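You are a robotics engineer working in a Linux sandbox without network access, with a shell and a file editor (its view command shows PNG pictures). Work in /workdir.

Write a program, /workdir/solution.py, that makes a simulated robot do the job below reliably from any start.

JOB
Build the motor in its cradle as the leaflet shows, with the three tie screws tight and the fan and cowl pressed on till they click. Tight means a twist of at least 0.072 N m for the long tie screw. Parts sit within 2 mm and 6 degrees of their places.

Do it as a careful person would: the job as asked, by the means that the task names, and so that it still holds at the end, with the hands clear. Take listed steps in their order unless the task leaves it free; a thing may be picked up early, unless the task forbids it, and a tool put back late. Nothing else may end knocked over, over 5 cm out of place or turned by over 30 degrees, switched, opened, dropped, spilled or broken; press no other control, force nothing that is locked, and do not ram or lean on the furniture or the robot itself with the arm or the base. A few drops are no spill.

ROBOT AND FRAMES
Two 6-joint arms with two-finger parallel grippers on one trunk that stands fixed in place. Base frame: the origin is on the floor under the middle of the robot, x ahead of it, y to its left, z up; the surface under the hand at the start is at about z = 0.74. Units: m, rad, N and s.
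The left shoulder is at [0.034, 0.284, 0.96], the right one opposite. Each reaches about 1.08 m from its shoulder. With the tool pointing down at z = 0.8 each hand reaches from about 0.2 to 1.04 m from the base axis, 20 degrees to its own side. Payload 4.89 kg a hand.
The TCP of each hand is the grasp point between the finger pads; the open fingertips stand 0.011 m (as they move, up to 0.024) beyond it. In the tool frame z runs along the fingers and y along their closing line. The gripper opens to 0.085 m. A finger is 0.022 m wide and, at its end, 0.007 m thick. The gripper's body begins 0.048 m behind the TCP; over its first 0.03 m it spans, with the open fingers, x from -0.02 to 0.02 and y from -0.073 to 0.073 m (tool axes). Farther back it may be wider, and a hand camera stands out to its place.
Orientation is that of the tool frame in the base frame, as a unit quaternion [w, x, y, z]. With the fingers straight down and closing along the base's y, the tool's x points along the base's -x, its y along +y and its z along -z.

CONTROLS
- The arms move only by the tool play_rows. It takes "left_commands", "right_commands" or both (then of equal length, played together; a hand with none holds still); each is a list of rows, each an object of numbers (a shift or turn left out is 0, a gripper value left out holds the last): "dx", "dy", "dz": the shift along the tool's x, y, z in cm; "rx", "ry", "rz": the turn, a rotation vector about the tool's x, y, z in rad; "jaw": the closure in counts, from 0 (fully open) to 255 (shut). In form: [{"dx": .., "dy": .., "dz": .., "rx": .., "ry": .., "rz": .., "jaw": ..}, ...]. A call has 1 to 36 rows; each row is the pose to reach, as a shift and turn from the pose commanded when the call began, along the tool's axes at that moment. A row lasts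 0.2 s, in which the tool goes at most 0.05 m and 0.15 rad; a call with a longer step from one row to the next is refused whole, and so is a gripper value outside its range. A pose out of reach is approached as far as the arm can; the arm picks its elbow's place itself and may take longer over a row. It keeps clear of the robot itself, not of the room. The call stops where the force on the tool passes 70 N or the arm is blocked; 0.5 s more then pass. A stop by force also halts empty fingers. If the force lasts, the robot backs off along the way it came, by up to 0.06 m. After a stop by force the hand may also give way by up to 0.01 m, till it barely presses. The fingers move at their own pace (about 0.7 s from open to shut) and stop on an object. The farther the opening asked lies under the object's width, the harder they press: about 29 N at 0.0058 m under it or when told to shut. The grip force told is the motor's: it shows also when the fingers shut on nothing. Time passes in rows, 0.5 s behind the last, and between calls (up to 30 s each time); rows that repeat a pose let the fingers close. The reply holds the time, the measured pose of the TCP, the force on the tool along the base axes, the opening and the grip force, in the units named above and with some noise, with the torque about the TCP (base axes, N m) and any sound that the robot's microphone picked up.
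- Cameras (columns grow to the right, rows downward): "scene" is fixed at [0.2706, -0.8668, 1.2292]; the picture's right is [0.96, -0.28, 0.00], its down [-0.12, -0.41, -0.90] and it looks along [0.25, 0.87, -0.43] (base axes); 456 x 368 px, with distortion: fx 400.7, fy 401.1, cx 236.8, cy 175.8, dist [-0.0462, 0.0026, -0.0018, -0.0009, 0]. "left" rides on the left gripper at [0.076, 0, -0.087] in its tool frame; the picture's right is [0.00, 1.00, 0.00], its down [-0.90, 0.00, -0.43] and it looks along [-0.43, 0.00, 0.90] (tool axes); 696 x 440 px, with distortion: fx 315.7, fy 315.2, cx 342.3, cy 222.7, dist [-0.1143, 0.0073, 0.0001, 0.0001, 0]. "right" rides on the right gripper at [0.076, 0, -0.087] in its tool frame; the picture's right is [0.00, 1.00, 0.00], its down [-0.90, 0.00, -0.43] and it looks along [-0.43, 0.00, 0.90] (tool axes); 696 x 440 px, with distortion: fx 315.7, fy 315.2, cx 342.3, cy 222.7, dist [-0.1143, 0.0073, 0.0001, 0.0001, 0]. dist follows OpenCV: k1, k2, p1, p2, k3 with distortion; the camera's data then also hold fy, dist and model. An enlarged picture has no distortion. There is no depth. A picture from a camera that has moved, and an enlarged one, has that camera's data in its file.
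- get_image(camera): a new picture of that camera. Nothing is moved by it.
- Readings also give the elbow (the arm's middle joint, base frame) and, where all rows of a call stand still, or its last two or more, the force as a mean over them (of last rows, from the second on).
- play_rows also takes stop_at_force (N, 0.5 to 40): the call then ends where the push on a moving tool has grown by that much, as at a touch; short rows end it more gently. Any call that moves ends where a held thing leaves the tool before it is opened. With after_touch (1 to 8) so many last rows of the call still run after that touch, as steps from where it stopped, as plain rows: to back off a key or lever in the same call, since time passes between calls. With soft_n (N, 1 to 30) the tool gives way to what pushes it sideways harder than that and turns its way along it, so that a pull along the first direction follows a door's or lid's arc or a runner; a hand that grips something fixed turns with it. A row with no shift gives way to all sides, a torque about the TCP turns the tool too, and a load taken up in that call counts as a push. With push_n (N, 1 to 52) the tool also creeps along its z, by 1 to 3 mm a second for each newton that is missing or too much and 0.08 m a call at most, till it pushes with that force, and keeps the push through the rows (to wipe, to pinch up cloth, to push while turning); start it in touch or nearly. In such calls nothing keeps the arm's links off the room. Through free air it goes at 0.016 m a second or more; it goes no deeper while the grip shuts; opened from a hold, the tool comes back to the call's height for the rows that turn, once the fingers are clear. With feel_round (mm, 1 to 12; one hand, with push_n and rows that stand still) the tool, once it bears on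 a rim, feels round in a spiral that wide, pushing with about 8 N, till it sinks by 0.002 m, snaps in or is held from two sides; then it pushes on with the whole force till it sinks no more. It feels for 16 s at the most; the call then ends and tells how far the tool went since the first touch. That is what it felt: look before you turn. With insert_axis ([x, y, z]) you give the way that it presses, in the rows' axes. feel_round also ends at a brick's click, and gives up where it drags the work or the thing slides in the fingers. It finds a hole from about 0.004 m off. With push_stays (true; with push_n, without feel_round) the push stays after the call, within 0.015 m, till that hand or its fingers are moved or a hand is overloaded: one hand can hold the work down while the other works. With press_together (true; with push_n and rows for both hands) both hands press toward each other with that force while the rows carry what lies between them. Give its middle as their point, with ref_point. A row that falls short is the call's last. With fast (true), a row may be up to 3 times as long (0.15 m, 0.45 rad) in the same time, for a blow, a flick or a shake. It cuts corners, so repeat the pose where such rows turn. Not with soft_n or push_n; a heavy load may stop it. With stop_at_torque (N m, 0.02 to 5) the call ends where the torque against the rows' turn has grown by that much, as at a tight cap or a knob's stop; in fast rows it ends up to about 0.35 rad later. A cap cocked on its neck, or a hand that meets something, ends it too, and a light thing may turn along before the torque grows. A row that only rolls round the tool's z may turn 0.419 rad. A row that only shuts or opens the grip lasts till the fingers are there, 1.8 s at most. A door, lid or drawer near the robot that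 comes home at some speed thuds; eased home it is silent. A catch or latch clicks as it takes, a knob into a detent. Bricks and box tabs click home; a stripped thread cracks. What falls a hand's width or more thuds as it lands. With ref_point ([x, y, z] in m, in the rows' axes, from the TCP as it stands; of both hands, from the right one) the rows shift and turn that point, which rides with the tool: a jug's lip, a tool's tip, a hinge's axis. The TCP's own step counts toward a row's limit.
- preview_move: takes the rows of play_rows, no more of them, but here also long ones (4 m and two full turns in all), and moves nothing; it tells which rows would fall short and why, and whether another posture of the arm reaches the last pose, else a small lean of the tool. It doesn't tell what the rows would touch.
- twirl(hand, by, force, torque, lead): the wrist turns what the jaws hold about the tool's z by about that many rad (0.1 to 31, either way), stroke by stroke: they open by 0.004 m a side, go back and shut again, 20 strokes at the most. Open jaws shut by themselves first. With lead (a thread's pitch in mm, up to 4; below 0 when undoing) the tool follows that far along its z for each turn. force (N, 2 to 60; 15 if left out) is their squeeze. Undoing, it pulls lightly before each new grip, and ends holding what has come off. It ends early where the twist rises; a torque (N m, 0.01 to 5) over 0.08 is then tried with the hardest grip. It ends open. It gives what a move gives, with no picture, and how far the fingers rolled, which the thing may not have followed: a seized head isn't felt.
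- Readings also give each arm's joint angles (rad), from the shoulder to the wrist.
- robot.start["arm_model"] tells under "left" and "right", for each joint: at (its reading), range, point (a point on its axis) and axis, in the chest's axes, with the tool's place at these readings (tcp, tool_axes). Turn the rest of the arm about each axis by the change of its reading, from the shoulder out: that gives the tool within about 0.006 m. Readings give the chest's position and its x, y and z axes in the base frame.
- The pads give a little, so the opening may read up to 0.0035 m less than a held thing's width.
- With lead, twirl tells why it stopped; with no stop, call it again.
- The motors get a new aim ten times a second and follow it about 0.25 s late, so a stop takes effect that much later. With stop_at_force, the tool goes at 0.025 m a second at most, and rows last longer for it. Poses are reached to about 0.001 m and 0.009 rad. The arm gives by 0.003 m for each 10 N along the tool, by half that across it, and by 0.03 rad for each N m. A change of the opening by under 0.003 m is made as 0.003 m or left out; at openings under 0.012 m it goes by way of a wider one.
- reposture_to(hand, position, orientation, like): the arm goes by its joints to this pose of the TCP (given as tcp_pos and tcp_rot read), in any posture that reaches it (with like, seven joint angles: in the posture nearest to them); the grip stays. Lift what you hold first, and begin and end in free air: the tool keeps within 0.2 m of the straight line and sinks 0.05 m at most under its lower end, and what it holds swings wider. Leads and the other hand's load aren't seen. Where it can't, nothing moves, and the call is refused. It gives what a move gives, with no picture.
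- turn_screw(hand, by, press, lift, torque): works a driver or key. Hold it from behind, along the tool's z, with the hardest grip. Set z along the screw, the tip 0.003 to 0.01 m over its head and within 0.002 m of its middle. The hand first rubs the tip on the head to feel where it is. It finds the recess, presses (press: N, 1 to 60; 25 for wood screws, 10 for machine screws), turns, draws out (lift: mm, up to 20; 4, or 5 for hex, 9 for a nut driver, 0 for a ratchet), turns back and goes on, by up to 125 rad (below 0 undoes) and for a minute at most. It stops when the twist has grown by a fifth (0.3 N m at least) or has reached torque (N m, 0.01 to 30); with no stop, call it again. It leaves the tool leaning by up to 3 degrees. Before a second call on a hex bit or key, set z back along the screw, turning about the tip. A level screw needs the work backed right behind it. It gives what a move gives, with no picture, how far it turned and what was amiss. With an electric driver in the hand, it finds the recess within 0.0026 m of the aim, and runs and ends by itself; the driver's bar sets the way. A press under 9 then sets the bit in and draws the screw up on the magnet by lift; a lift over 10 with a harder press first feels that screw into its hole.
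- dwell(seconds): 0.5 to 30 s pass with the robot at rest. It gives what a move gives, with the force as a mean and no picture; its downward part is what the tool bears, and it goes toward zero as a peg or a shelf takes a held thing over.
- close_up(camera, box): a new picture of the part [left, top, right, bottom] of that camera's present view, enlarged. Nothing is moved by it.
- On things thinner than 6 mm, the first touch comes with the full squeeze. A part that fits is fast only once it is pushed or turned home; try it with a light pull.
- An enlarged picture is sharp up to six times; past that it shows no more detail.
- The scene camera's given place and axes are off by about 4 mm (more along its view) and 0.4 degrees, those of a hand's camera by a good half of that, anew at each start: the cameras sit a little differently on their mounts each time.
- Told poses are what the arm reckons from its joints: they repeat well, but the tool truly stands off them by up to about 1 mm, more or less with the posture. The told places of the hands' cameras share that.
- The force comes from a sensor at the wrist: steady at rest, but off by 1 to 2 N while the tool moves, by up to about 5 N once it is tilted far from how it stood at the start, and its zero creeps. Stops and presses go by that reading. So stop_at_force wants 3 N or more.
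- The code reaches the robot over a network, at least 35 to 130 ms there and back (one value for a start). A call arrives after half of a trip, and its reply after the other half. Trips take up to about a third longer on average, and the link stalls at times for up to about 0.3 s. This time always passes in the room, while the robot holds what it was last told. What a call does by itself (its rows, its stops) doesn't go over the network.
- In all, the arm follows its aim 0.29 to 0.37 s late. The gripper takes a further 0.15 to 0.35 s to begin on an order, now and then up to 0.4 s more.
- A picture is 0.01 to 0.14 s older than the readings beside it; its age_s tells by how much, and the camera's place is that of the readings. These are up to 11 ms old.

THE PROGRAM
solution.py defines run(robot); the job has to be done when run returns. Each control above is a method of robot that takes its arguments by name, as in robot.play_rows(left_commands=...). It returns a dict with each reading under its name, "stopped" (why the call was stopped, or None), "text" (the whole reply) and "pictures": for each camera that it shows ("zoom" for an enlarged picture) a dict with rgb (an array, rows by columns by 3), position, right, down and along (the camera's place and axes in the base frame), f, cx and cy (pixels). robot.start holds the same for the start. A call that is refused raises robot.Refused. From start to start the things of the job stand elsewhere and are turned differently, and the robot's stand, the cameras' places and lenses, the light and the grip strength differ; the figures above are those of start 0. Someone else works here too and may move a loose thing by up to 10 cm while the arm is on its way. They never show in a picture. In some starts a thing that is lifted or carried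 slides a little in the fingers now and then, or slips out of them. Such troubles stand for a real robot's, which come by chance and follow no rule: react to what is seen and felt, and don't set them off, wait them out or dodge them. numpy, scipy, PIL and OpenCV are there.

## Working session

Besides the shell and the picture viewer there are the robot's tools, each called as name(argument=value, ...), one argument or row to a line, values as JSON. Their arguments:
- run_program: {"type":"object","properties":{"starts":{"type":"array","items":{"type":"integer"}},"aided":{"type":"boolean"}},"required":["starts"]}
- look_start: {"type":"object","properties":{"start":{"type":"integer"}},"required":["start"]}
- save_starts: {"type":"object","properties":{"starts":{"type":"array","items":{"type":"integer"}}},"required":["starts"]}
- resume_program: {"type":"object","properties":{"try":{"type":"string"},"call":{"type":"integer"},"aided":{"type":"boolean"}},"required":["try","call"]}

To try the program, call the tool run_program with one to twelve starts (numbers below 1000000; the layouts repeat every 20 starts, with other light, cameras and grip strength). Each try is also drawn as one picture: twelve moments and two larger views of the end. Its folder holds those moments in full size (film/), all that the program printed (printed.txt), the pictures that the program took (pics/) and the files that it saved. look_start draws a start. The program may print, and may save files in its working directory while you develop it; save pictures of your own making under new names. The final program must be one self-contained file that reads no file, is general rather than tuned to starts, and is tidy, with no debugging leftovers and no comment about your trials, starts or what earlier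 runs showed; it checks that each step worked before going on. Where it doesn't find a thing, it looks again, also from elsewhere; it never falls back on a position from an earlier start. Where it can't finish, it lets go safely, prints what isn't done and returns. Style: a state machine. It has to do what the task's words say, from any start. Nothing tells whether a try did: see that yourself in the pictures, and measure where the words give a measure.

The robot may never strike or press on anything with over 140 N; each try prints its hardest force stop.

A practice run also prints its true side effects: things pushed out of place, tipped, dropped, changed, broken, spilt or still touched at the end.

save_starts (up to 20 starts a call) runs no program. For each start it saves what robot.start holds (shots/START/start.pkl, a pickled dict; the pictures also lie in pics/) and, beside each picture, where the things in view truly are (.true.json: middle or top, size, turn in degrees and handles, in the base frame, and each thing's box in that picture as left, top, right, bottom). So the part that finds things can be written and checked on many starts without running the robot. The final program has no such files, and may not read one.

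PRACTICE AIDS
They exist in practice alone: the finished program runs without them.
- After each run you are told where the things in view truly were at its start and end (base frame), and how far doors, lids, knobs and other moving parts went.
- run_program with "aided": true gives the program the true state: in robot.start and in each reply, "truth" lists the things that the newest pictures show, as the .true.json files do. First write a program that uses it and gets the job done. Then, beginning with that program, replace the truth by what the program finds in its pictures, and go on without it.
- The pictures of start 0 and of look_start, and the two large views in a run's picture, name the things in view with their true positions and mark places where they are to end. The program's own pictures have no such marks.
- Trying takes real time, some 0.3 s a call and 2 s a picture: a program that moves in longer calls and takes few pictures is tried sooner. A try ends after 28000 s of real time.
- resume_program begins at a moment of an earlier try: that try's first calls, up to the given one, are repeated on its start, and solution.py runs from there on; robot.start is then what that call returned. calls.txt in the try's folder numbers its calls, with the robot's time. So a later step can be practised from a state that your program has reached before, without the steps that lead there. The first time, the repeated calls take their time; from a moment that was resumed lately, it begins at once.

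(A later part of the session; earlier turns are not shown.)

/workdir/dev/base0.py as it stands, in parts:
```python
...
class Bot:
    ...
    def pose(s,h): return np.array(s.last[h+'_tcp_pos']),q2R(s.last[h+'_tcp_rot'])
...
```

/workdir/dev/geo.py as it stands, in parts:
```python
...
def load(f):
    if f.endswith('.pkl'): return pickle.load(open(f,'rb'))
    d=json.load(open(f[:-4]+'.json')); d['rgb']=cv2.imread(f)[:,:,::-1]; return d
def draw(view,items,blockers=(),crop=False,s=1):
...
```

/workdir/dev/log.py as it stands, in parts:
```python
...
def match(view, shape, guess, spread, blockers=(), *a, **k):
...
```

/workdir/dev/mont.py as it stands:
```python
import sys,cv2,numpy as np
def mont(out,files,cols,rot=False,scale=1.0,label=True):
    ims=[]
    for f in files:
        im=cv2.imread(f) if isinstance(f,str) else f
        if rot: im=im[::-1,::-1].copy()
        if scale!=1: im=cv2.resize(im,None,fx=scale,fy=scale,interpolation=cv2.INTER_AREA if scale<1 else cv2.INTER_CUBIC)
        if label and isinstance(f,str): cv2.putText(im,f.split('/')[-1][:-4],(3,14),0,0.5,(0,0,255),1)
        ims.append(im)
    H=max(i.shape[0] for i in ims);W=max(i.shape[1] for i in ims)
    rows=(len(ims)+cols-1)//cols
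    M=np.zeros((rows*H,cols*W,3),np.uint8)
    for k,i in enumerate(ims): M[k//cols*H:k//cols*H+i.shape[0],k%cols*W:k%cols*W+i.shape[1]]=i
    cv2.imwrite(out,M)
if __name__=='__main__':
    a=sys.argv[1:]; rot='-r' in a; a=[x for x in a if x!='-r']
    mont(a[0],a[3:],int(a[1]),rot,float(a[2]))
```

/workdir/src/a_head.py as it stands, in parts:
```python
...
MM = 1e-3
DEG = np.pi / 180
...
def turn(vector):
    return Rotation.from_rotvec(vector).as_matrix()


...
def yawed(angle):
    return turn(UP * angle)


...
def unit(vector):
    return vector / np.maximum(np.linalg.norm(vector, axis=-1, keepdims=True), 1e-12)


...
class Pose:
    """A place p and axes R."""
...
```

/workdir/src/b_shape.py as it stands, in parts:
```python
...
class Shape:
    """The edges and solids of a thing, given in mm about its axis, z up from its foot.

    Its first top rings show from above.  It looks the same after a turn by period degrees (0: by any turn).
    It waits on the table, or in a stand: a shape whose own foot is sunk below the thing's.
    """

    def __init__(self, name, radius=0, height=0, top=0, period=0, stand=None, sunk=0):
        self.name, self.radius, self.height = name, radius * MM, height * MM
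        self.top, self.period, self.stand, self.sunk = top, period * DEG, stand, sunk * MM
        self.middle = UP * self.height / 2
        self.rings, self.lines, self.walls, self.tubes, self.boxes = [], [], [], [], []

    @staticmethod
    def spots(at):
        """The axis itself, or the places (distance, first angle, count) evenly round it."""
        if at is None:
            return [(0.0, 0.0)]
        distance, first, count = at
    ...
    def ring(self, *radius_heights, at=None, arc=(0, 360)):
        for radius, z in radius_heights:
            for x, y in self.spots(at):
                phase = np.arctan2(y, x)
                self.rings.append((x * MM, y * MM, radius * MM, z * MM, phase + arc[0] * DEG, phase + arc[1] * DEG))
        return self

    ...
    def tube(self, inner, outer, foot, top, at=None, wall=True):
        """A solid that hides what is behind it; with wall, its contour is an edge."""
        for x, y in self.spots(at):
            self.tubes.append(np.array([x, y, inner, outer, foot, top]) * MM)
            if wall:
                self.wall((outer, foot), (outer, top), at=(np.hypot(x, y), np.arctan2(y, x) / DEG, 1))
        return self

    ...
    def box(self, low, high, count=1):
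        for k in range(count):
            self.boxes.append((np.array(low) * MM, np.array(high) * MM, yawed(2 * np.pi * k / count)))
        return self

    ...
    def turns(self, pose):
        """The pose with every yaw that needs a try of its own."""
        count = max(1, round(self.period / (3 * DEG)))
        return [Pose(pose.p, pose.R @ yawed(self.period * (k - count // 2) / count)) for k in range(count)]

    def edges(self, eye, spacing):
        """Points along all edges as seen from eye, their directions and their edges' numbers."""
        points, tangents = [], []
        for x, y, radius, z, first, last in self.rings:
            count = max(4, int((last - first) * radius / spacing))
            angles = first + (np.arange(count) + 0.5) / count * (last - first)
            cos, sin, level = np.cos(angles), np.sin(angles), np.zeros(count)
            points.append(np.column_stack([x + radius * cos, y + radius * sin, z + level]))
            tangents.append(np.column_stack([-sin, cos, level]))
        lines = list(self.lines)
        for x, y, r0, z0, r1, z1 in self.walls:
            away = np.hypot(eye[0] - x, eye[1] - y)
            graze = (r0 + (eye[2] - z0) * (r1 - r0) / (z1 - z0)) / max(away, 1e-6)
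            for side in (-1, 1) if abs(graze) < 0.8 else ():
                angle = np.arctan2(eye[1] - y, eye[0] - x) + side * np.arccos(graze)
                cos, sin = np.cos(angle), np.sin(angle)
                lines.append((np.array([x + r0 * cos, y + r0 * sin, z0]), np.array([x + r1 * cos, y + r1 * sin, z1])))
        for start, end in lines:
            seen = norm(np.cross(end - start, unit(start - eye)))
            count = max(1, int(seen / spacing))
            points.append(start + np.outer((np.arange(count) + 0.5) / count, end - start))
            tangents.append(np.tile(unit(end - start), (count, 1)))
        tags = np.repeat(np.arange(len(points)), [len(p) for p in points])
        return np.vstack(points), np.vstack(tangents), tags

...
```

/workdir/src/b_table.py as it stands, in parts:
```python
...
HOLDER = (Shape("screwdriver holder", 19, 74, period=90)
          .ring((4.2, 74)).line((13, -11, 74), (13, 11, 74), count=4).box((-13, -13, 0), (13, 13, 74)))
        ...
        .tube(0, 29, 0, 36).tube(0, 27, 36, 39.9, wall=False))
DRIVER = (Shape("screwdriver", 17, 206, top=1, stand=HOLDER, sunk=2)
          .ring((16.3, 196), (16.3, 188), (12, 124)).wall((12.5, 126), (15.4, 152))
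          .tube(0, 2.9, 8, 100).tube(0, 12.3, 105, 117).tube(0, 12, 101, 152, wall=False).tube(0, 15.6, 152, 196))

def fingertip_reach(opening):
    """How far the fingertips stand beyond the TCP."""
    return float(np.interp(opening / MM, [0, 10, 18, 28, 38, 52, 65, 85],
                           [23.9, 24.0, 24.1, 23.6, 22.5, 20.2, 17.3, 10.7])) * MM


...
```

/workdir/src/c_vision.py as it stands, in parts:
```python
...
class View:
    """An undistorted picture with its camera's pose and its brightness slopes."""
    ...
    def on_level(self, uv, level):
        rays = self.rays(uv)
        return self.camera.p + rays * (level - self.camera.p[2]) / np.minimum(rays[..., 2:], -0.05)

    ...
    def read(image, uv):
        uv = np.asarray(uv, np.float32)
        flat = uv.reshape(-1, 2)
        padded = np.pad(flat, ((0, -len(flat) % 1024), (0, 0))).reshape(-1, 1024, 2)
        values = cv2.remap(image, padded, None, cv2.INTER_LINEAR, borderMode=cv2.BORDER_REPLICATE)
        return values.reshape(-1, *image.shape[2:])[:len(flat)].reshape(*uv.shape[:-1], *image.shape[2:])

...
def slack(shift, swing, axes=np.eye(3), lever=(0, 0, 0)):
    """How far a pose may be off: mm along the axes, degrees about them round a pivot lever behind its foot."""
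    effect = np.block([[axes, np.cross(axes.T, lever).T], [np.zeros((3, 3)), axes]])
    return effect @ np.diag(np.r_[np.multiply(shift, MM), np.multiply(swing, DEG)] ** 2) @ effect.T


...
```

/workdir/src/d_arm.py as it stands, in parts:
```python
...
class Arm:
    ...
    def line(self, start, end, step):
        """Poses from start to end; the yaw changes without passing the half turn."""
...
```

```bash
cd /workdir; cat src/f_task.py; cat dev/log.py dev/cfg.py dev/build.sh dev/lg.sh
```

```text
# ---------------------------------------------------------------------- steps

class Step:
    """How one part is taken and set.  Lengths are given in mm, angles in degrees.

    width, tips: the width that is gripped and the fingertips' height on the part.
    grips: the first hand yaw against the part that leaves the fingers room, and how it repeats.
    base, spot: the built part that it is aimed at, and the place on that.
    seat, lead: the height of its foot over the table when built, and how much higher it first meets the motor.
    press: the opening and the force with which the fingertips push it home.
    """

    def __init__(self, shape, width, tips, base, seat, lead, grips=(0, 0), spot=(0, 0), press=None, spare=14):
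        self.shape, self.base, self.press = shape, base, press
        self.width, self.tips, self.seat, self.lead = width * MM, tips * MM, seat * MM, lead * MM
        self.grips, self.spot = np.multiply(grips, DEG), np.array([*spot, 0]) * MM
        self.opening = min(self.width + spare * MM, 0.085)


STEPS = [
    Step(FLANGE, 32.8, 14.8, CRADLE, 31, 11, grips=(0, 60), spare=10),
    Step(BEARING, 26, 2.5, FLANGE, 47, 6, press=(12, 25)),
    Step(STATOR, 58, 48, FLANGE, 41, 14),
    Step(ROTOR, 9, 105, STATOR, 15.3, 92),
    Step(BEARING, 26, 2.5, ROTOR, 103.8, 42, press=(12, 25)),
    Step(SHIELD, 34.4, 31, ROTOR, 87, 39),
    *(Step(SCREW, 8.8, 60.5, SHIELD, 52.5, 61, spot=spot) for spot in Shape.spots(BOSSES)),
    Step(SEAL, 20, 2, ROTOR, 124, 22, press=(12, 25)),
    Step(FAN, 46, 2, ROTOR, 133, 13, grips=(22.5, 45), press=(12, 30)),
    Step(COWL, 58, 20, SHIELD, 113, 34, press=(0, 30)),
]
LOOKOUTS = [(0.36, 0.24, 1.12), (0.45, 0.2, 1.14), (0.4, 0.38, 1.1), (0.4, 0.08, 1.1)]
PARK = (0.38, 0.58, 1.12)
CALIBRATION = [(0.26, 0, 0, 0), (0.2, 0, 12, 0), (0.21, 90, 30, 0), (0.21, -90, 10, 0), (0.23, 130, 35, 0),
               (0.24, 45, 55, 30), (0.22, 0, 35, 0)]      # distance, yaw, slant and pitch of the views of the cradle
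SURE = 0.3                                                # the score of a fit that can be trusted


class Trouble(Exception):
    """Something that the job can't go on with."""


class Builder:
    """The state machine: each state is a method that returns the next state."""

    def __init__(self, robot):
        self.robot = robot
        self.arms = {side: Arm(robot, side) for side in ("left", "right")}
        self.arm = self.arms["left"]
        self.bench = Bench()
        self.todo = list(STEPS)
        self.thing = None                                  # the part in work
        self.hold = None                                   # its pose in the tool frame while it is held

    def run(self):
        state = self.survey
        while state:
            state = state()

    @property
    def step(self):
        return self.todo[0]

    # ------------------------------------------------------------ moving about

    def mirrored(self, place):
        return tool(np.multiply(place, [1, 1 if self.arm.side == "left" else -1, 1]))

    def use(self, side):
        """Hands the work to an arm and parks the other."""
        if side != self.arm.side:
            self.travel(self.mirrored(PARK))
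            self.arm = self.arms[side]

    def travel(self, goal, opening=None):
        """Goes up as far as the things on the way need, across, and down to the goal."""
        arm, posts = self.arm, self.bench.posts(self.thing if self.hold else None)
        body = underside(max(arm.opening, opening or 0))
        if self.hold:
            body = np.vstack([body, self.thing.shape.hull(self.hold)])
        level = max(arm.aim.p[2], goal.p[2])
        for pose in arm.line(arm.aim, goal, 0.015):
            points = pose.at(body)
            beside, above = gaps(points, posts)
            level = max(level, pose.p[2] + 10 * MM - above[beside < 15 * MM].min(initial=1.0))
        way = [pose.raised(level - pose.p[2]) for pose in (arm.aim, goal)] + [goal]
        return arm.move(*way, jaw=None if opening is None else jaw_count(opening))

    def over(self, pose, yaw, height, opening):
        """The tool pose with the fingertips that high over a part's foot."""
        return tool(pose.p + UP * (height + fingertip_reach(opening)), yaw)

    def measure(self, thing, shift, reach, view=None, swing=(0.2, 0.2, 4), lever=(0, 0, 0)):
        """Fits a thing anew near where it was; a sure fit replaces its pose."""
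        view = view or self.arm.look(thing.shape.hull(thing.pose), reach + 3 * MM)
        blockers = self.bench.solids(thing)
        fit = match(view, thing.shape, thing.pose, slack(shift, swing, lever=lever), blockers, reach)
        if fit.score > SURE:
            thing.pose = fit.pose
        return fit.score > SURE

    # ------------------------------------------------------- getting to know it

    def survey(self):
        for place in LOOKOUTS:
            for side in self.arms:
                if not self.bench.missing():
                    return self.calibrate
                self.use(side)
                arm = self.arm
                self.travel(self.mirrored(place))
                wide = arm.picture([110, 0, 574, 293])
                self.bench.learn(wide, arm.table, [shape for shape in COUNTS if shape not in (SCREW, DRIVER)])
                if side == "right" or place is not LOOKOUTS[0]:
                    whole = arm.overview()
                    self.bench.learn(whole, arm.table, [shape for shape in self.bench.missing() if shape is not SCREW])
                    for corners in self.bench.riddles(wide, arm.table)[:4]:
                        if self.bench.missing():
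                            self.bench.learn(arm.look(corners, 10 * MM), arm.table, self.bench.missing())
        if self.bench.missing():
            raise Trouble("not found: " + ", ".join(shape.name for shape in self.bench.missing()))
        return self.calibrate

    def calibrate(self):
        """Finds how each camera sits on its hand from views of the cradle."""
        cradle = self.bench.having(CRADLE)[0]
        for side in ("right", "left"):
            self.use(side)
            arm, views, fits = self.arm, [], []
            for distance, yaw, slant, pitch in CALIBRATION:
                angles = np.array([yaw if side == "right" else -yaw, slant, pitch]) * DEG
                pose = arm.viewpoint(cradle.pose.at(UP * 0.034), distance, *angles)
                if clearance(pose.at(underside(arm.opening)), self.bench.posts()) < 12 * MM or not self.travel(pose):
                    continue
                view = arm.look(CRADLE.hull(cradle.pose), 8 * MM)
                fit = match(view, CRADLE, cradle.pose, slack((3, 3, 3), (0.3, 0.3, 3)), self.bench.solids(cradle), 9 * MM)
                if fit.score > SURE:
                    views.append(view)
                    fits.append(fit)
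            if len(views) < 3:
                raise Trouble("the cradle doesn't show well enough to calibrate the cameras")
            arm.mount, cradle.pose = solve_mount(views, fits, cradle.pose)
            arm.table = cradle.pose.p[2]
        self.bench.loose.remove(cradle)
        self.bench.built.append(cradle)
        self.bench.stands.append(Thing(PLATE, cradle.pose))
        return self.choose

    # ---------------------------------------------------------- taking a part

    def choose(self):
        if not self.todo:
            return self.finish
        self.thing = self.bench.having(self.step.shape)[0]
        for side in ("left", "right") if self.thing.pose.p[1] > 0 else ("right", "left"):
            self.use(side)
            self.thing.pose.p[2] = self.arm.table + self.step.shape.sunk
            hand = self.grip_pose()
            if self.arm.reaches(hand.raised(0.2), hand.moved([-5 * MM, 0, 0])):
                return self.locate
        raise Trouble("the " + self.step.shape.name + " is out of reach")

    def grip_pose(self):
        """The hand's pose on the part that leaves most room and turns the wrist least."""
        step, pose = self.step, self.thing.pose
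        first, period = step.grips
        yaws = wrap(pose.yaw + first, period) + period * np.arange(-3, 4) if period else np.arange(-6, 7) * 15 * DEG
        posts, body = self.bench.posts(self.thing), underside(step.opening)
        poses = [self.over(pose, yaw, step.tips, step.width) for yaw in yaws if abs(yaw) < 100 * DEG]
        poses.sort(key=lambda hand: abs(heading(hand)) * MM - min(clearance(hand.at(body), posts), 12 * MM))
        return poses[0]

    def locate(self):
        arm, step, thing = self.arm, self.step, self.thing
        high = max(thing.shape.height + 30 * MM, 85 * MM)
        self.travel(self.grip_pose().raised(high - step.tips), step.opening)
        if not self.measure(thing, (3, 3, 0.3), 14 * MM):
            raise Trouble("lost sight of the " + thing.shape.name)
        self.travel(self.grip_pose().raised(thing.shape.height + 14 * MM - step.tips))
        if not self.measure(thing, (2, 2, 0.3), 4 * MM):
            raise Trouble("lost sight of the " + thing.shape.name)
        return self.grip

    def grip(self):
        arm, step, thing = self.arm, self.step, self.thing
        goal = self.grip_pose()
        arm.move(goal.raised(arm.aim.p[2] - goal.p[2]))
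        arm.move(goal, step=0.005, stop_at_force=6)
        arm.settle(goal)
        arm.grip(step.width - 9 * MM)
        if abs(arm.opening - step.width + 1.5 * MM) > 3 * MM:
            raise Trouble("missed the " + thing.shape.name)
        self.hold = arm.pose.inverse() * thing.pose
        self.hold.p[1] -= self.hold.at(UP * step.tips)[1]
        self.bench.stands += [Thing(*stand) for stand in standing(thing.shape, thing.pose)]
        self.bench.loose.remove(thing)
        arm.move(arm.aim.raised((thing.shape.stand.height if thing.shape.stand else 0) + 10 * MM), step=0.01)
        return self.carry

    # --------------------------------------------------------- setting a part

    def hand_for(self, height):
        """The hand's pose that holds the part over its place, with its foot that high over its seat."""
        step, base = self.step, self.bench.topmost(self.step.base)
        place = base.pose.at(step.spot + UP * min(step.seat + step.lead + self.arm.table - base.pose.p[2], base.shape.height))
        place[2] = self.arm.table + step.seat + height
        flat = Pose(self.hold.p, self.hold.R)
        if step.shape.period:
            keyed = self.bench.topmost(CRADLE if step.shape is FLANGE else FLANGE)
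            free = -heading(flat.inverse())
            yaw = free + wrap(keyed.pose.yaw - free, step.shape.period)
        else:
            wanted = wrap(np.arctan2(step.spot[1], step.spot[0]) + base.pose.yaw, np.pi) if step.spot.any() else 0
            yaw = wanted - heading(flat.inverse())
        return Pose(place, yawed(yaw)) * flat.inverse()

    def check_hold(self, view):
        arm, step = self.arm, self.step
        guess = arm.pose * self.hold
        spread = slack((1, 0.3, 0.5), (0.3, 1, 2), arm.pose.R, -UP * (step.tips + 3 * MM))
        fit = match(view, step.shape, guess, spread)
        if fit.score > SURE:
            self.hold = arm.pose.inverse() * fit.pose
        return fit.score > SURE

    def carry(self):
        arm, step = self.arm, self.step
        base = self.bench.topmost(step.base)
        self.check_hold(arm.look(step.shape.hull(arm.pose * self.hold), 3 * MM))
        hand = self.hand_for(step.lead + 25 * MM)
        self.travel(hand.moved(-hand.R[:, 0] * 50 * MM).raised(max(0, 0.08 - step.seat - step.lead - 25 * MM)))
        view = arm.look(base.shape.hull(base.pose), 3 * MM)
        view.blockers.append((step.shape, arm.pose * self.hold))
        self.measure(base, (1, 1, 0.3), 3 * MM, view, swing=(0.2, 0.2, 1))
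        self.travel(self.hand_for(step.lead + 8 * MM))
        if not self.check_hold(arm.look(step.shape.hull(arm.pose * self.hold), 3 * MM)):
            raise Trouble("the " + step.shape.name + " doesn't show in the fingers")
        return self.insert

    def insert(self):
        arm, step = self.arm, self.step
        start = self.hand_for(step.lead + 3 * MM)
        arm.move(start, step=0.01)
        arm.settle(start, self.hold.p)
        arm.move(arm.aim.raised(-step.lead - 3 * MM - 8 * MM), step=0.0015, stop_at_force=0.38 * arm.squeeze)
        arm.rest()
        self.thing.pose = arm.pose * self.hold
        arm.grip(step.opening)
        self.hold = None
        self.bench.built.append(self.thing)
        return self.press if step.press else self.check

    def press(self):
        arm, step, thing = self.arm, self.step, self.thing
        opening, force = step.press[0] * MM, step.press[1]
        start = self.over(thing.pose, heading(arm.aim), thing.shape.height + 5 * MM, opening)
        arm.move(start)
        arm.grip(opening)
        arm.move(start.raised(-20 * MM), step=0.001, stop_at_force=force)
        arm.rest()
        thing.pose.p[2] = arm.pose.p[2] - fingertip_reach(arm.opening) - thing.shape.height
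        return self.check

    def check(self):
        arm, step, thing = self.arm, self.step, self.thing
        arm.move(arm.aim.raised(max(thing.shape.height, step.lead) + 25 * MM - step.tips), jaw=None)
        arm.grip(0.07)
        thing.pose.p[2] = arm.table + step.seat
        self.measure(thing, (2, 2, 2), 6 * MM)
        self.todo.pop(0)
        return self.choose

    def finish(self):
        self.travel(self.mirrored(PARK))


def run(robot):
    Builder(robot).run()


# ===== development logging (not part of the final file)
import pickle as _pk, os as _os, time as _time, traceback as _tb, re as _re
np.set_printoptions(precision=2, suppress=True, linewidth=200)
_S = {'n': 0, 'b': None, 'calls': 0, 't': 0, 'truth': None}
_LOG = open('log.txt', 'w')
def _p(*a):
    print(*a, file=_LOG); _LOG.flush()
def _f(p):
    return '(%.1f %.1f %.1f)' % tuple((np.asarray(p) - [0, 0, 0.74]) * 1000)
def _tv(pose):
    return '(%.1f %.1f)' % (pose.R[0, 2] / DEG, pose.R[1, 2] / DEG)
class _Robot:
    def __init__(s, r): s.r = r; s.start = r.start; s.Refused = r.Refused
    def __getattr__(s, name):
        def call(**k):
            _S['calls'] += 1
            try: rep = getattr(s.r, name)(**k)
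            except s.r.Refused as e:
                _p('  #%d %s REFUSED %s' % (_S['calls'], name, e)); raise
            _S['t'] = rep.get('time_s', _S['t'])
            if rep.get('truth'): _S['truth'] = rep['truth']
            if name in ('close_up', 'get_image', 'preview_move'):
                if name == 'preview_move': _p('  preview', rep['text'][:300])
                return rep
            side = k.get('hand') or ('left' if 'left_commands' in k else 'right' if 'right_commands' in k else _S['b'].arm.side)
            rows = k.get(side + '_commands', [])
            opt = {a: b for a, b in k.items() if 'commands' not in a and a != 'hand'}
            w, x, y, z = rep[side + '_tcp_rot']; P = Pose(rep[side + '_tcp_pos'], Rotation.from_quat([x, y, z, w]).as_matrix())
            extra = [l for l in rep['text'].split('\n') if not _re.match(r'(time_s|left_|right_|chest|truth|left joints|right joints)', l) and l.strip()]
            _p('  #%d t%.0f %s %s n%d %s -> %s h%.1f lean%s F%s M%s w%.1f g%.0f %s' % (_S['calls'], _S['t'], side[0], name, len(rows), opt or '', _f(P.p), heading(P) / DEG, _tv(P),
               rep[side + '_wrist_force'], rep[side + '_moment'], rep[side + '_gripper_width'] * 1000, rep[side + '_finger_force'], ' | '.join(extra)[:600]))
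            return rep
        return call
def _draw(view, shape, fit, guess, blockers, tag):
    im = np.clip(view.image, 0, 255).astype(np.uint8)[:, :, ::-1].copy()
    for u, v in Outline(view, shape, fit.pose, blockers, spacing=7).uv: cv2.circle(im, (int(round(u)), int(round(v))), 1, (0, 0, 255), -1)
    _S['n'] += 1; name = 'm%03d_%s_%s.jpg' % (_S['n'], tag, shape.name.split()[-1])
    cv2.putText(im, '%.2f' % fit.score, (3, 32), 0, 0.6, (255, 0, 0), 2); cv2.imwrite(name, im); return name
_match = match
def match(view, shape, guess, spread, blockers=(), *a, **k):
    fit = _match(view, shape, guess, spread, blockers, *a, **k)
    import sys
    who = sys._getframe(1).f_code.co_name
    if who != 'sightings':
        name = _draw(view, shape, fit, guess, blockers, _S.get('state', ''))
        _pk.dump(dict(call=view.call, camera=(view.camera.p, view.camera.R), shape=shape.name, guess=(guess.p, guess.R), fit=(fit.pose.p, fit.pose.R), spread=spread, tint=view.tint,
                      tool=view.tool, opening=view.opening, blockers=[(s.name, p.p, p.R) for s, p in [*blockers, *view.blockers[1:]]], who=who), open(name[:-4] + '.pkl', 'wb'))
        _p('   fit %s %s score %.2f at %s yaw %.1f tilt %s moved %s dyaw %.1f' % (name[:4], shape.name, fit.score, _f(fit.pose.p), fit.pose.yaw / DEG, _tv(fit.pose), (fit.pose.p - guess.p) * 1000, wrap(fit.pose.yaw - guess.yaw) / DEG), who)
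    return fit
_picture = Arm.picture
def _pic(self, box):
    v = _picture(self, box); v.call = _S['calls']; v.tool = (self.pose.p, self.pose.R); v.opening = self.opening; return v
Arm.picture = _pic
def _wrap(name):
    f = getattr(Builder, name)
    def g(self, *a, **k):
        _S['state'] = name
        _p('== %s %s  (call %d, t %.0f)' % (name, self.todo[0].shape.name if self.todo else '', _S['calls'], _S['t']))
        if name in ('choose', 'locate', 'carry', 'tighten', 'insert'): _save(self, name)
        if STOP(self, name): return None
        r = f(self, *a, **k)
        if name == 'survey': _p('   ', [(t.shape.name, _f(t.pose.p), round(t.worth, 2)) for t in self.bench.loose])
        if name == 'calibrate': _p('   ', [(s, a.mount.p * 1000, turn_vector(a.mount.R) * 1000, a.table) for s, a in self.arms.items()])
        if self.hold: _p('    hold', self.hold.p * 1000, _tv(self.hold))
        return r
    g.__name__ = name; setattr(Builder, name, g)
_NAMES = {id(v): k for k, v in globals().items() if isinstance(v, Shape)}
class _P(_pk.Pickler):
    def persistent_id(s, o):
        if isinstance(o, Shape) and id(o) in _NAMES: return ('shape', _NAMES[id(o)])
        if isinstance(o, Step): return ('step', STEPS.index(o))
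        if isinstance(o, _Robot): return ('robot', 0)
        if isinstance(o, type) and o.__name__ in globals() and globals()[o.__name__] is o and o is not Rotation: return ('class', o.__name__)
class _U(_pk.Unpickler):
    def persistent_load(s, i): return {'shape': globals().get, 'class': globals().get, 'step': STEPS.__getitem__, 'robot': lambda _: _S['robot']}[i[0]](i[1])
def _save(b, name):
    _P(open('s%03d_%s.pkl' % (_S['calls'], name), 'wb')).dump({k: v for k, v in b.__dict__.items() if k != 'survey'})
for _n in ('survey calibrate choose locate grip carry insert press check finish tighten seek regrip recover give_up unjam search').split():
    if hasattr(Builder, _n): _wrap(_n)
def run(robot):
    robot = _S['robot'] = _Robot(robot)
    try:
        if RESUME:
            b = Builder.__new__(Builder); b.__dict__ = _U(open(RESUME, 'rb')).load(); _S['b'] = b
            name = _os.path.basename(RESUME)[:-4]; _S['calls'] = int(name[1:].split('_')[0])
            first = getattr(b, name.split('_', 1)[1])
            if 'HOOK' in globals(): first = HOOK(b) or first
            b.survey = first
        else:
            b = _S['b'] = Builder(robot)
        b.run()
    except Exception:
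        _p(_tb.format_exc()); print(_tb.format_exc()[-600:])
    print('calls', _S['calls'], 't', _S['t'], 'todo', [s.shape.name for s in b.todo])
RESUME = '/workdir/runs/018_start0/s228_choose.pkl'
def HOOK(b):
    def test():
        arm=b.arm
        st=Step(DRIVER,31,160,SHIELD,2,74,grips=(0,90)); STEPS.append(st); b.todo.insert(0,st)
        b.choose(); b.locate(); b.grip(); arm.grip(0)
        home=arm.aim
        v=arm.look(DRIVER.hull(arm.pose*b.hold)); b.check_hold(v)
        arm.look((arm.pose*b.hold).at([[0,0,0],[0,0,0.02]]))
        for sc,tq in zip([t for t in b.bench.built if t.shape is SCREW],(0.1,0.15,0.12)):
            top=sc.pose.p*[1,1,0]+UP*(arm.table+0.0545+0.067)
            def hand(h):
                p=tool(top+UP*h); return p.moved(-p.R@b.hold.p)
            b.travel(hand(0.015))
            arm.look([top,top+UP*0.03])
            b.travel(hand(0.006))
            for k in range(3):
                r=b.robot.turn_screw(hand=arm.side,by=60,press=10,torque=tq); arm.take(r); arm.aim=arm.pose
                if k==0: _p('KEYS',[x for x in r.keys() if 'left' not in x and 'right' not in x])
                if arm.stopped: break
            arm.move(tool(arm.pose.p+UP*0.02,heading(arm.pose)))
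            b.travel(hand(0.025))
            v=arm.look([top,top+UP*0.03]); b.measure(sc,(1,1,3),4*MM,v)
            v=arm.look(DRIVER.hull(arm.pose*b.hold)); b.check_hold(v)
        b.travel(home)
        arm.look(b.thing.pose.at([[0,0,0.07],[0,0,0.1]]),0.02)
        arm.move(home.raised(-0.084),step=0.003,stop_at_force=8); arm.grip(0.05); b.hold=None
        arm.move(arm.aim.raised(0.07)); b.bench.loose.append(b.thing); b.todo.pop(0)
        return b.choose
    return test
def STOP(b, name): return False
#!/bin/bash
# usage: build.sh [extra files]  -> solution.py
cd /workdir; cat src/[a-z]_*.py "$@" > solution.py
#!/bin/bash
# lg.sh RUN [from-pattern]: the log without plain free-air rows
sed -n "/${2:-==}/,\$p" /workdir/runs/$1/log.txt | grep -v "^  #[0-9]* t[0-9]* . play_rows n[0-9]*  -> .*g0 $" | sed -e 's/stopped in row \([0-9]*\) ([a-z]* hand): the force on the tool changed by as much as was asked; the commanded pose now lies on the row.s line, as far along as the tool got/STOP\1/' -e 's/ M\[[^]]*\]//' -e 's/play_rows //' -e "s/{'stop_at_force': \([0-9]*\)}/sf\1/" | cut -c1-${3:-420}
```

```bash
cd /workdir; cat runs/019_start0/log.txt | cut -c1-400; ls runs/019_start0 runs/019_start0/pics; cat dev/geo.py
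```

```text
== choose screwdriver  (call 228, t 0)
  preview every row is in reach
== locate screwdriver  (call 229, t 0)
  #230 t410 r play_rows n14  -> (521.2 -303.9 262.1) h-0.0 lean(-0.2 0.1) F[-0.5, -0.2, -0.3] M[0.04, -0.07, -0.01] w44.9 g0 
   fit m001 screwdriver score 0.26 at (518.3 -299.4 3.0) yaw -0.5 tilt (0.5 0.2) moved [-2.77  4.25  0.11] dyaw -0.4 measure
Traceback (most recent call last):
  File "solution.py", line 1124, in run
    b.run()
    ~~~~~^^
  File "solution.py", line 811, in run
    state = state()
  File "solution.py", line 1133, in test
    b.choose(); b.locate(); b.grip(); arm.grip(0)
                ~~~~~~~~^^
  File "solution.py", line 1094, in g
    r = f(self, *a, **k)
  File "solution.py", line 931, in locate
    raise Trouble("lost sight of the " + thing.shape.name)
<run_path>.Trouble: lost sight of the screwdriver

runs/019_start0:
calls.txt
film
film.png
log.txt
m001_locate_screwdriver.jpg
m001_locate_screwdriver.pkl
pics
printed.txt
s228_choose.pkl
s229_locate.pkl
solution.py

runs/019_start0/pics:
269_zoom.json
269_zoom.png
273_zoom.json
273_zoom.png
import sys,pickle,json,glob,os
sys.path.insert(0,'/workdir/dev')
from mont import mont
for _f in sorted(glob.glob('/workdir/src/[a-c]*.py')): exec(compile(open(_f).read(),_f,'exec'))
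np.set_printoptions(precision=2,suppress=True,linewidth=200)
def load(f):
    if f.endswith('.pkl'): return pickle.load(open(f,'rb'))
    d=json.load(open(f[:-4]+'.json')); d['rgb']=cv2.imread(f)[:,:,::-1]; return d
def draw(view,items,blockers=(),crop=False,s=1):
    im=np.clip(view.image,0,255).astype(np.uint8)[:,:,::-1].copy()
    if s!=1: im=cv2.resize(im,None,fx=s,fy=s,interpolation=cv2.INTER_CUBIC)
    allp=[]
    for sh,po in items:
        o=Outline(view,sh,po,[b for b in list(items)+list(blockers) if b[1] is not po],spacing=7)
        for u,v in o.uv: cv2.circle(im,(int(round((u+.5)*s-.5)),int(round((v+.5)*s-.5))),1 if s>1 else 0,(0,0,255),-1)
        allp.append(o.uv)
    if crop:
        a=np.vstack(allp)*s; lo=np.maximum(a.min(0)-15,0).astype(int); hi=(a.max(0)+15).astype(int); im=im[lo[1]:hi[1],lo[0]:hi[0]].copy()
    return im
def heat(views,poses,shape,rr,zz,at=None,step=0.1):
    """mean edge strength of the ring (r,z), per view"""
    rs=np.arange(*rr,step); zs=np.arange(*zz,step); ang=np.linspace(0,2*np.pi,72,endpoint=False); out=[]
    for v,po in zip(views,poses):
        H=np.zeros((len(zs),len(rs)))
        for i,z in enumerate(zs):
          for x,y in Shape.spots(at):
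            P=np.stack([x+rs[:,None]*np.cos(ang),y+rs[:,None]*np.sin(ang),np.full((len(rs),72),z)],-1)*MM
            T=np.stack([-np.sin(ang),np.cos(ang),0*ang],-1)*1e-4
            uv=v.project(po.at(P)); al=unit(v.project(po.at(P+T))-uv); n=np.stack([-al[...,1],al[...,0]],-1)
            a,b=v.slopes(uv,n); H[i]+=(np.log1p(np.linalg.norm(a,axis=-1))*edge_worth(a,b)).mean(1)
        out.append(H)
    return rs,zs,out
def bundle(views,shape,pose,mount=None,free_mount=False,free_rings=False,reaches=(20,12,8,5,3,3,2,2),fixz=True,perview=0.0,blockers=(),verbose=True):
    """development only: thing pose, optional mount, per-view camera shifts and ring sizes"""
    mount=mount or Pose(); shifts=np.zeros((len(views),6)); r0=[tuple(r) for r in shape.rings]
    groups={}
    for i,r in enumerate(shape.rings): groups.setdefault((round(np.hypot(r[0],r[1])/MM,1),r[2],r[3]),[]).append(i)
    G=list(groups.values()); gi={i:k for k,g in enumerate(G) for i in g}; dG=np.zeros((len(G),3))
    n0=12+6*len(views); N=n0+3*len(G)
    for it,reach in enumerate(reaches):
        A=np.zeros((N,N)); b=np.zeros(N); st=[]; gw=np.zeros(len(G)); gn=np.zeros(len(G))
        for k,v in enumerate(views):
            v.camera=v.told*mount*Pose(shifts[k,:3],turn(shifts[k,3:]))
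            o=Outline(v,shape,pose,blockers,spacing=3); th,ca,off,w=edge_equations(v,o,pose,reach)
            J=np.zeros((len(off),N)); J[:,:6]=th; J[:,6:12]=ca; J[:,12+6*k:18+6*k]=ca
            out=th[:,:3]@pose.R
            for i,r in enumerate(shape.rings):
                m=o.tags==i; g=n0+3*gi[i]; gw[gi[i]]+=w[m].sum(); gn[gi[i]]+=m.sum()
                J[m,g]=np.sum(unit(o.points[m,:2]-r[:2])*out[m,:2],1); J[m,g+1]=out[m,2]; J[m,g+2]=out[m,:2]@unit(np.array(r[:2]))
            W=w/(0.15*MM)**2/5; A+=J.T@(J*W[:,None]); b+=J.T@(off*W); st.append((np.sqrt(np.sum(w*off**2)/w.sum())/MM,w.mean()))
        sig=np.r_[1,1,1e-7 if fixz else 1,1e-6,1e-6,0.1 if any(r[0] for r in shape.rings) or shape.lines else 1e-6,[3e-3]*3+[5e-3]*3 if free_mount else [1e-8]*6,np.tile([perview+1e-8]*3+[perview*2+1e-8]*3,len(views)),np.full(3*len(G),1e-3 if free_rings and reach<=8 else 1e-8)]
        A+=np.diag(1/sig**2); b[12:n0]-=shifts.ravel()/sig[12:n0]**2
        d=np.linalg.solve(A,b)
        pose=Pose(pose.p+d[:3],turn(d[3:6])@pose.R); mount=mount*Pose(d[6:9],turn(d[9:12])); shifts+=d[12:n0].reshape(-1,6); dG+=d[n0:].reshape(-1,3)
        for i,r in enumerate(r0):
            g=dG[gi[i]]; u=unit(np.array(r[:2]))
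            shape.rings[i]=(r[0]+u[0]*g[2],r[1]+u[1]*g[2],r[2]+g[0],r[3]+g[1],r[4],r[5])
    for k,v in enumerate(views): v.camera=v.told*mount*Pose(shifts[k,:3],turn(shifts[k,3:]))
    if verbose:
        print(shape.name,'pose',pose.p*1000,round(pose.yaw/DEG,2),'mount',mount.p*1000,turn_vector(mount.R)*1000,'rms/w',np.array(st).T.round(2).tolist())
        if perview: print('  shifts',(shifts*1000).round(1).tolist())
        if free_rings:
            for k,g in enumerate(G): r=shape.rings[g[0]]; print('   ring at %.2f r %.2f z %.2f (%+.2f %+.2f) w %.2f n %d'%(np.hypot(r[0],r[1])/MM,r[2]/MM,r[3]/MM,dG[k,0]/MM,dG[k,1]/MM,gw[k]/max(gn[k],1),gn[k]))
    return pose,mount
```

View /workdir/start0/pics/000_scene.png

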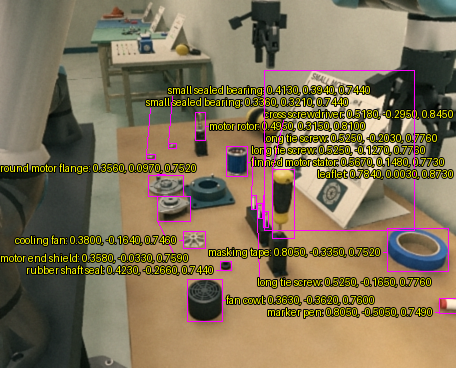

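View /workdir/runs/019_start0/m001_locate_screwdriver.jpg

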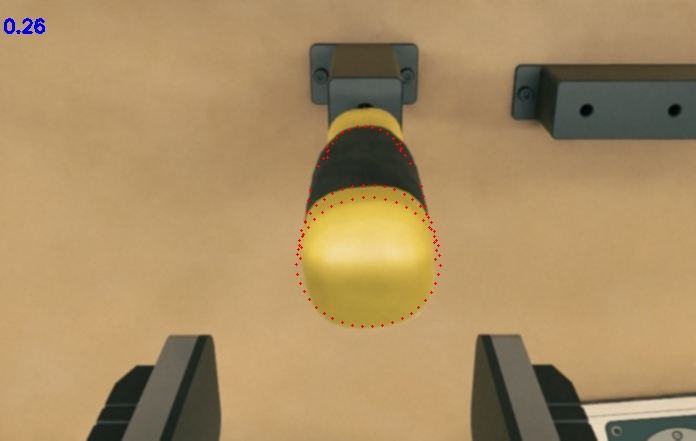

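```bash
cd /workdir; python3 -c "
import json
for s in (0,1,2,3):
  d=json.load(open('shots/%d/pics/000_scene.true.json'%s))
  for t in (d if isinstance(d,list) else d.get('things',d)):
    if 'driver' in str(t): print(t)
"; ls shots/0 shots/0/pics; cat runs/019_start0/pics/273_zoom.json
```

```text
{'name': 'cross screwdriver', 'centre': [0.518, -0.295, 0.845], 'size': [0.204, 0.034, 0.031], 'yaw': 102.0, 'tilt': 87, 'foot_top_z': [0.742, 0.948], 'handles': [[0.519, -0.299, 0.902]], 'box': [272, 169, 294, 238]}
{'name': 'cross screwdriver', 'centre': [0.518, -0.295, 0.845], 'size': [0.204, 0.034, 0.031], 'yaw': 102.0, 'tilt': 87, 'foot_top_z': [0.742, 0.948], 'handles': [[0.519, -0.299, 0.902]], 'box': [316, 170, 343, 256]}
{'name': 'cross screwdriver', 'centre': [0.518, -0.295, 0.845], 'size': [0.204, 0.034, 0.031], 'yaw': 101.0, 'tilt': 87, 'foot_top_z': [0.742, 0.948], 'handles': [[0.518, -0.299, 0.902]], 'box': [237, 111, 249, 161]}
{'name': 'cross screwdriver', 'centre': [0.518, -0.295, 0.845], 'size': [0.204, 0.034, 0.031], 'yaw': 101.0, 'tilt': 87, 'foot_top_z': [0.742, 0.948], 'handles': [[0.518, -0.299, 0.902]], 'box': [227, 101, 239, 148]}
shots/0:
pics
start.pkl

shots/0/pics:
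000_left.json
000_left.png
000_left.true.json
000_right.json
000_right.png
000_right.true.json
000_scene.json
000_scene.png
000_scene.true.json
{"position": [0.4461, -0.3035, 1.0902], "right": [0.0011, 1.0, 0.002], "down": [0.9042, -0.0018, 0.427], "along": [0.427, 0.0013, -0.9042], "f": 735.0, "cx": 360.2, "cy": 254.2, "age_s": 0.075}
```

```bash
cd /workdir; cat > dev/t7.py <<'E'
from geo import *
m=load('runs/019_start0/m001_locate_screwdriver.pkl'); pic=load('runs/019_start0/pics/273_zoom.png')
v=View(pic); v.camera=Pose(*m['camera'])
def rounded(a,b,z,n=2.7,arc=(0,360),k=32):
    t=np.linspace(*arc,k+1)*DEG
    return np.column_stack([a*np.sign(np.cos(t))*abs(np.cos(t))**(2/n),b*np.sign(np.sin(t))*abs(np.sin(t))**(2/n),np.full(len(t),z)])
H=(Shape('h',19,74,period=90).ring((4.2,74)).line((13,-11,74),(13,11,74),count=4).box((-13,-13,0),(13,13,74)))
f=match(v,H,Pose([.5185,-.2995,.7405]),slack((2,2,.3),(.1,.1,2)),[(DRIVER,Pose(*m['fit']))],reach=4*MM); print(f.score,f.pose.p*1000,f.pose.yaw/DEG)
ims=[draw(v,[(H,f.pose)],s=2)]
po=Pose([.5183,-.2996,.7425])
S=Shape('d',17,206,period=180).line(*rounded(16.2,15.5,188)).line(*rounded(15.8,15.2,197)).line(*rounded(12.3,12,124))
im=draw(v,[(S,po),(H,f.pose)],s=2)
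cv2.imwrite('v/a.png',im[40:700,500:1000])
E
cd dev; sed -i "s#'runs/#'/workdir/runs/#g; s#'v/a#'/workdir/v/a#" t7.py; python3 t7.py; ls /workdir/runs/*/pics | head -50; grep -l . /workdir/runs/00[2-9]*/printed.txt
```

```text
0.6460271987364452 [ 516.6  -298.41  740.66] 0.17086670701573034
/workdir/runs/002_start0/pics:
000_left.json
000_left.png
000_right.json
000_right.png
000_scene.json
000_scene.png
003_left.json
003_left.png
004_zoom.json
004_zoom.png
005_zoom.json
005_zoom.png
006_zoom.json
006_zoom.png
007_zoom.json
007_zoom.png
008_zoom.json
008_zoom.png
009_zoom.json
009_zoom.png
010_zoom.json
010_zoom.png
011_zoom.json
011_zoom.png
012_zoom.json
012_zoom.png

/workdir/runs/003_start0/pics:
000_left.json
000_left.png
000_right.json
000_right.png
000_scene.json
000_scene.png
003_left.json
003_left.png
004_zoom.json
004_zoom.png
005_zoom.json
005_zoom.png
008_left.json
008_left.png
009_zoom.json
009_zoom.png
010_zoom.json
010_zoom.png
012_left.json
012_left.png
013_zoom.json
/workdir/runs/002_start0/printed.txt
/workdir/runs/004_start0/printed.txt
/workdir/runs/005_start0/printed.txt
/workdir/runs/006_start0/printed.txt
/workdir/runs/007_start0/printed.txt
/workdir/runs/008_start0/printed.txt
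/workdir/runs/009_start0/printed.txt
```

View /workdir/v/a.png

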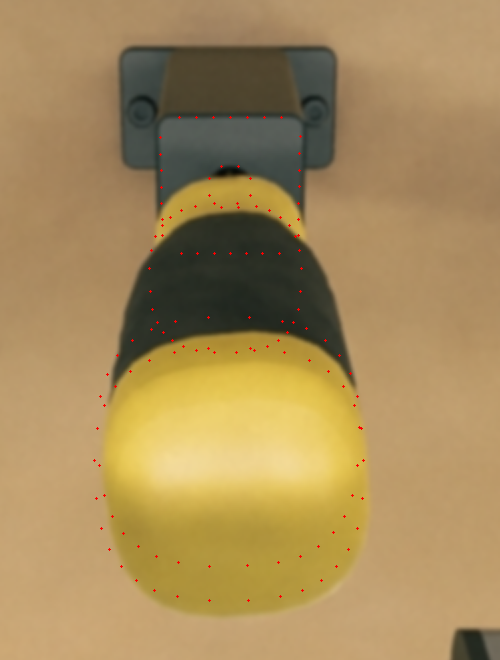

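```bash
cd /workdir; cat > dev/t7.py <<'E'
from geo import *
from scipy.optimize import least_squares
m=load('/workdir/runs/019_start0/m001_locate_screwdriver.pkl'); pic=load('/workdir/runs/019_start0/pics/273_zoom.png')
v=View(pic); v.camera=Pose(*m['camera'])
rgb=pic['rgb'].astype(float); r,g,b=[cv2.GaussianBlur(rgb[...,i],(0,0),.7) for i in range(3)]
mask=np.uint8((np.log((g+8)/(b+8))>0.52)&(g>95))
n,l=cv2.connectedComponents(mask); mk=np.uint8(l==l[300,370]); mk=cv2.morphologyEx(mk,cv2.MORPH_CLOSE,np.ones((9,9),np.uint8))
c=max(cv2.findContours(mk,cv2.RETR_EXTERNAL,cv2.CHAIN_APPROX_NONE)[0],key=len)[:,0].astype(float)
im=pic['rgb'][:,:,::-1].copy()
for u,w in c[::3]: im[int(w),int(u)]=(0,0,255)
for name,sel,z in (('near',c[:,1]<215,190),('far',c[:,1]>262,200)):
  for z in (z-4,z,z+3):
    P=v.on_level(c[sel],0.7405+z*MM)[:,:2]*1000
    print(name,z,P.min(0),P.max(0))
P=np.vstack([v.on_level(c[c[:,1]<212],0.7405+.190)[:,:2],v.on_level(c[c[:,1]>255],0.7405+.200)[:,:2]])*1000
def res(q):
    d=(P-q[:2])@yawed(q[2])[:2,:2]; return (((abs(d[:,0])/q[3])**q[5]+(abs(d[:,1])/q[4])**q[5])**(1/q[5])-1)*16
s=least_squares(res,[518,-299,0,16,15.5,2.6],loss='soft_l1',f_scale=.2); print(s.x,s.x[2]/DEG,np.std(s.fun))
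cv2.imwrite('/workdir/v/a.png',cv2.resize(im[90:350,260:480],None,fx=3,fy=3,interpolation=cv2.INTER_NEAREST))
E
cd dev; python3 t7.py
```

```text
near 186 [ 505.52 -313.11] [ 512.59 -284.53]
near 190 [ 504.08 -312.81] [ 510.97 -284.94]
near 193 [ 503.   -312.59] [ 509.76 -285.24]
far 196 [ 520.68 -313.92] [ 537.79 -283.3 ]
far 200 [ 518.75 -313.58] [ 535.41 -283.77]
far 203 [ 517.3  -313.33] [ 533.62 -284.11]
[ 519.7  -298.75    0.09   15.53   14.69    2.71] 5.073860610913801 0.13761213622370205/workdir/dev/t7.py:17: RuntimeWarning: invalid value encountered in power
  d=(P-q[:2])@yawed(q[2])[:2,:2]; return (((abs(d[:,0])/q[3])**q[5]+(abs(d[:,1])/q[4])**q[5])**(1/q[5])-1)*16
```

View /workdir/v/a.png

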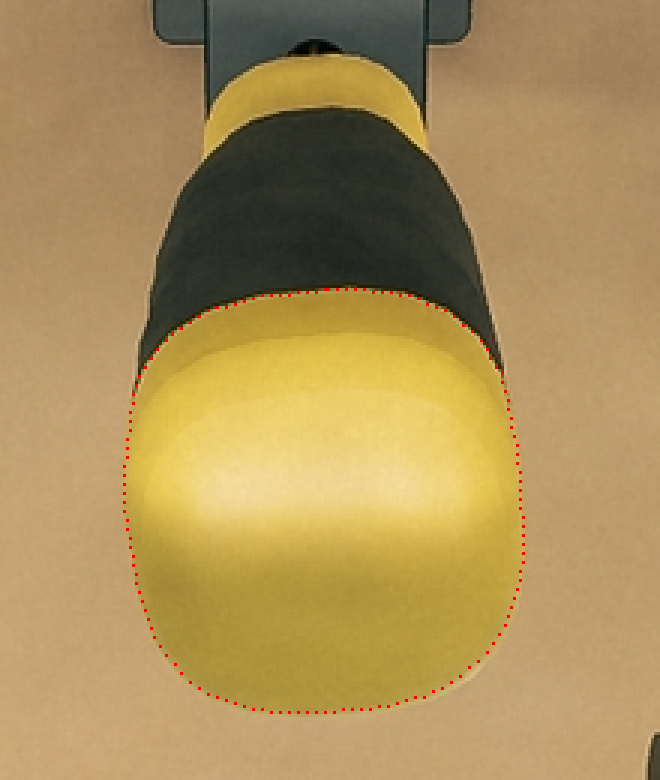

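```bash
cd /workdir; python3 - <<'E'
import re
s=open('src/b_shape.py').read()
s=s.replace('''    It waits on the table, or in a stand: a shape whose own foot is sunk below the thing's.
    """

    def __init__(self, name, radius=0, height=0, top=0, period=0, stand=None, sunk=0):
        self.name, self.radius, self.height = name, radius * MM, height * MM
''','''    It waits on the table, or in a stand: a shape whose own foot is sunk below the thing's.
    With lobes, its rings swell by these shares twice and four times a turn.
    """

    def __init__(self, name, radius=0, height=0, top=0, period=0, stand=None, sunk=0, lobes=(0, 0)):
        self.name, self.radius, self.height, self.lobes = name, radius * MM, height * MM, lobes
''')
s=s.replace('''            cos, sin, level = np.cos(angles), np.sin(angles), np.zeros(count)
            points.append(np.column_stack([x + radius * cos, y + radius * sin, z + level]))
            tangents.append(np.column_stack([-sin, cos, level]))
''','''            rim = self.rim(angles)
            points.append(radius * rim + [x, y, z])
            tangents.append(unit(self.rim(angles + 1e-3) - rim))
''')
s=s.replace('''    def edges(self, eye, spacing):''','''    def rim(self, angles):
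        swell = 1 + self.lobes[0] * np.cos(2 * angles) + self.lobes[1] * np.cos(4 * angles)
        return np.column_stack([swell * np.cos(angles), swell * np.sin(angles), 0 * angles])

    def edges(self, eye, spacing):''')
open('src/b_shape.py','w').write(s)
s=open('src/b_table.py').read()
a=s.index('DRIVER = '); b=s.index('\n\n\ndef fingertip')
s=s[:a]+'''DRIVER = (Shape("screwdriver", 17, 206, top=1, period=180, stand=HOLDER, sunk=2, lobes=(0.027, -0.045))
          .ring((15.8, 198), (15.8, 188), (12, 124))
          .tube(0, 2.9, 8, 100).tube(0, 12.3, 105, 117, wall=False).tube(0, 11, 101, 152, wall=False)
          .tube(0, 15, 152, 197, wall=False))'''+s[b:]
open('src/b_table.py','w').write(s)
E
cat > dev/t7.py <<'E'
from geo import *
m=load('/workdir/runs/019_start0/m001_locate_screwdriver.pkl'); pic=load('/workdir/runs/019_start0/pics/273_zoom.png')
v=View(pic); v.camera=Pose(*m['camera']); g=Pose(*m['guess'])
f=match(v,DRIVER,g,slack((3,3,.3),(.2,.2,4)),[],14*MM,DRIVER.turns(g)); print(f.score,f.pose.p*1000,f.pose.yaw/DEG)
cv2.imwrite('/workdir/v/a.png',draw(v,[(DRIVER,f.pose)],s=2)[40:700,500:1000])
E
cd dev; python3 t7.py
```

```text
0.6288779574126852 [ 518.39 -298.67  743.03] 4.714041372862927
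```

View /workdir/v/a.png

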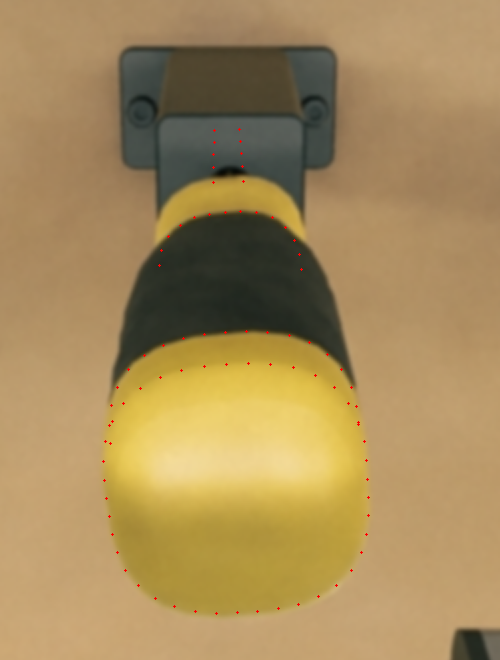

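```bash
cd /workdir; python3 - <<'E'
s=open('src/f_task.py').read()
s=s.replace('''        fit = match(view, thing.shape, thing.pose, slack(shift, swing, lever=lever), blockers, reach)
''','''        variants = thing.shape.turns(thing.pose) if reach > 10 * MM else None
        fit = match(view, thing.shape, thing.pose, slack(shift, swing, lever=lever), blockers, reach, variants)
''')
s=s.replace('SHIELD, 52.5, 61','SHIELD, 54.5, 59')
open('src/f_task.py','w').write(s)
E
sed -i 's/Step(DRIVER,31,160/Step(DRIVER,30,160/' dev/cfg.py; dev/build.sh dev/log.py dev/cfg.py
```

```text
(no output)
```

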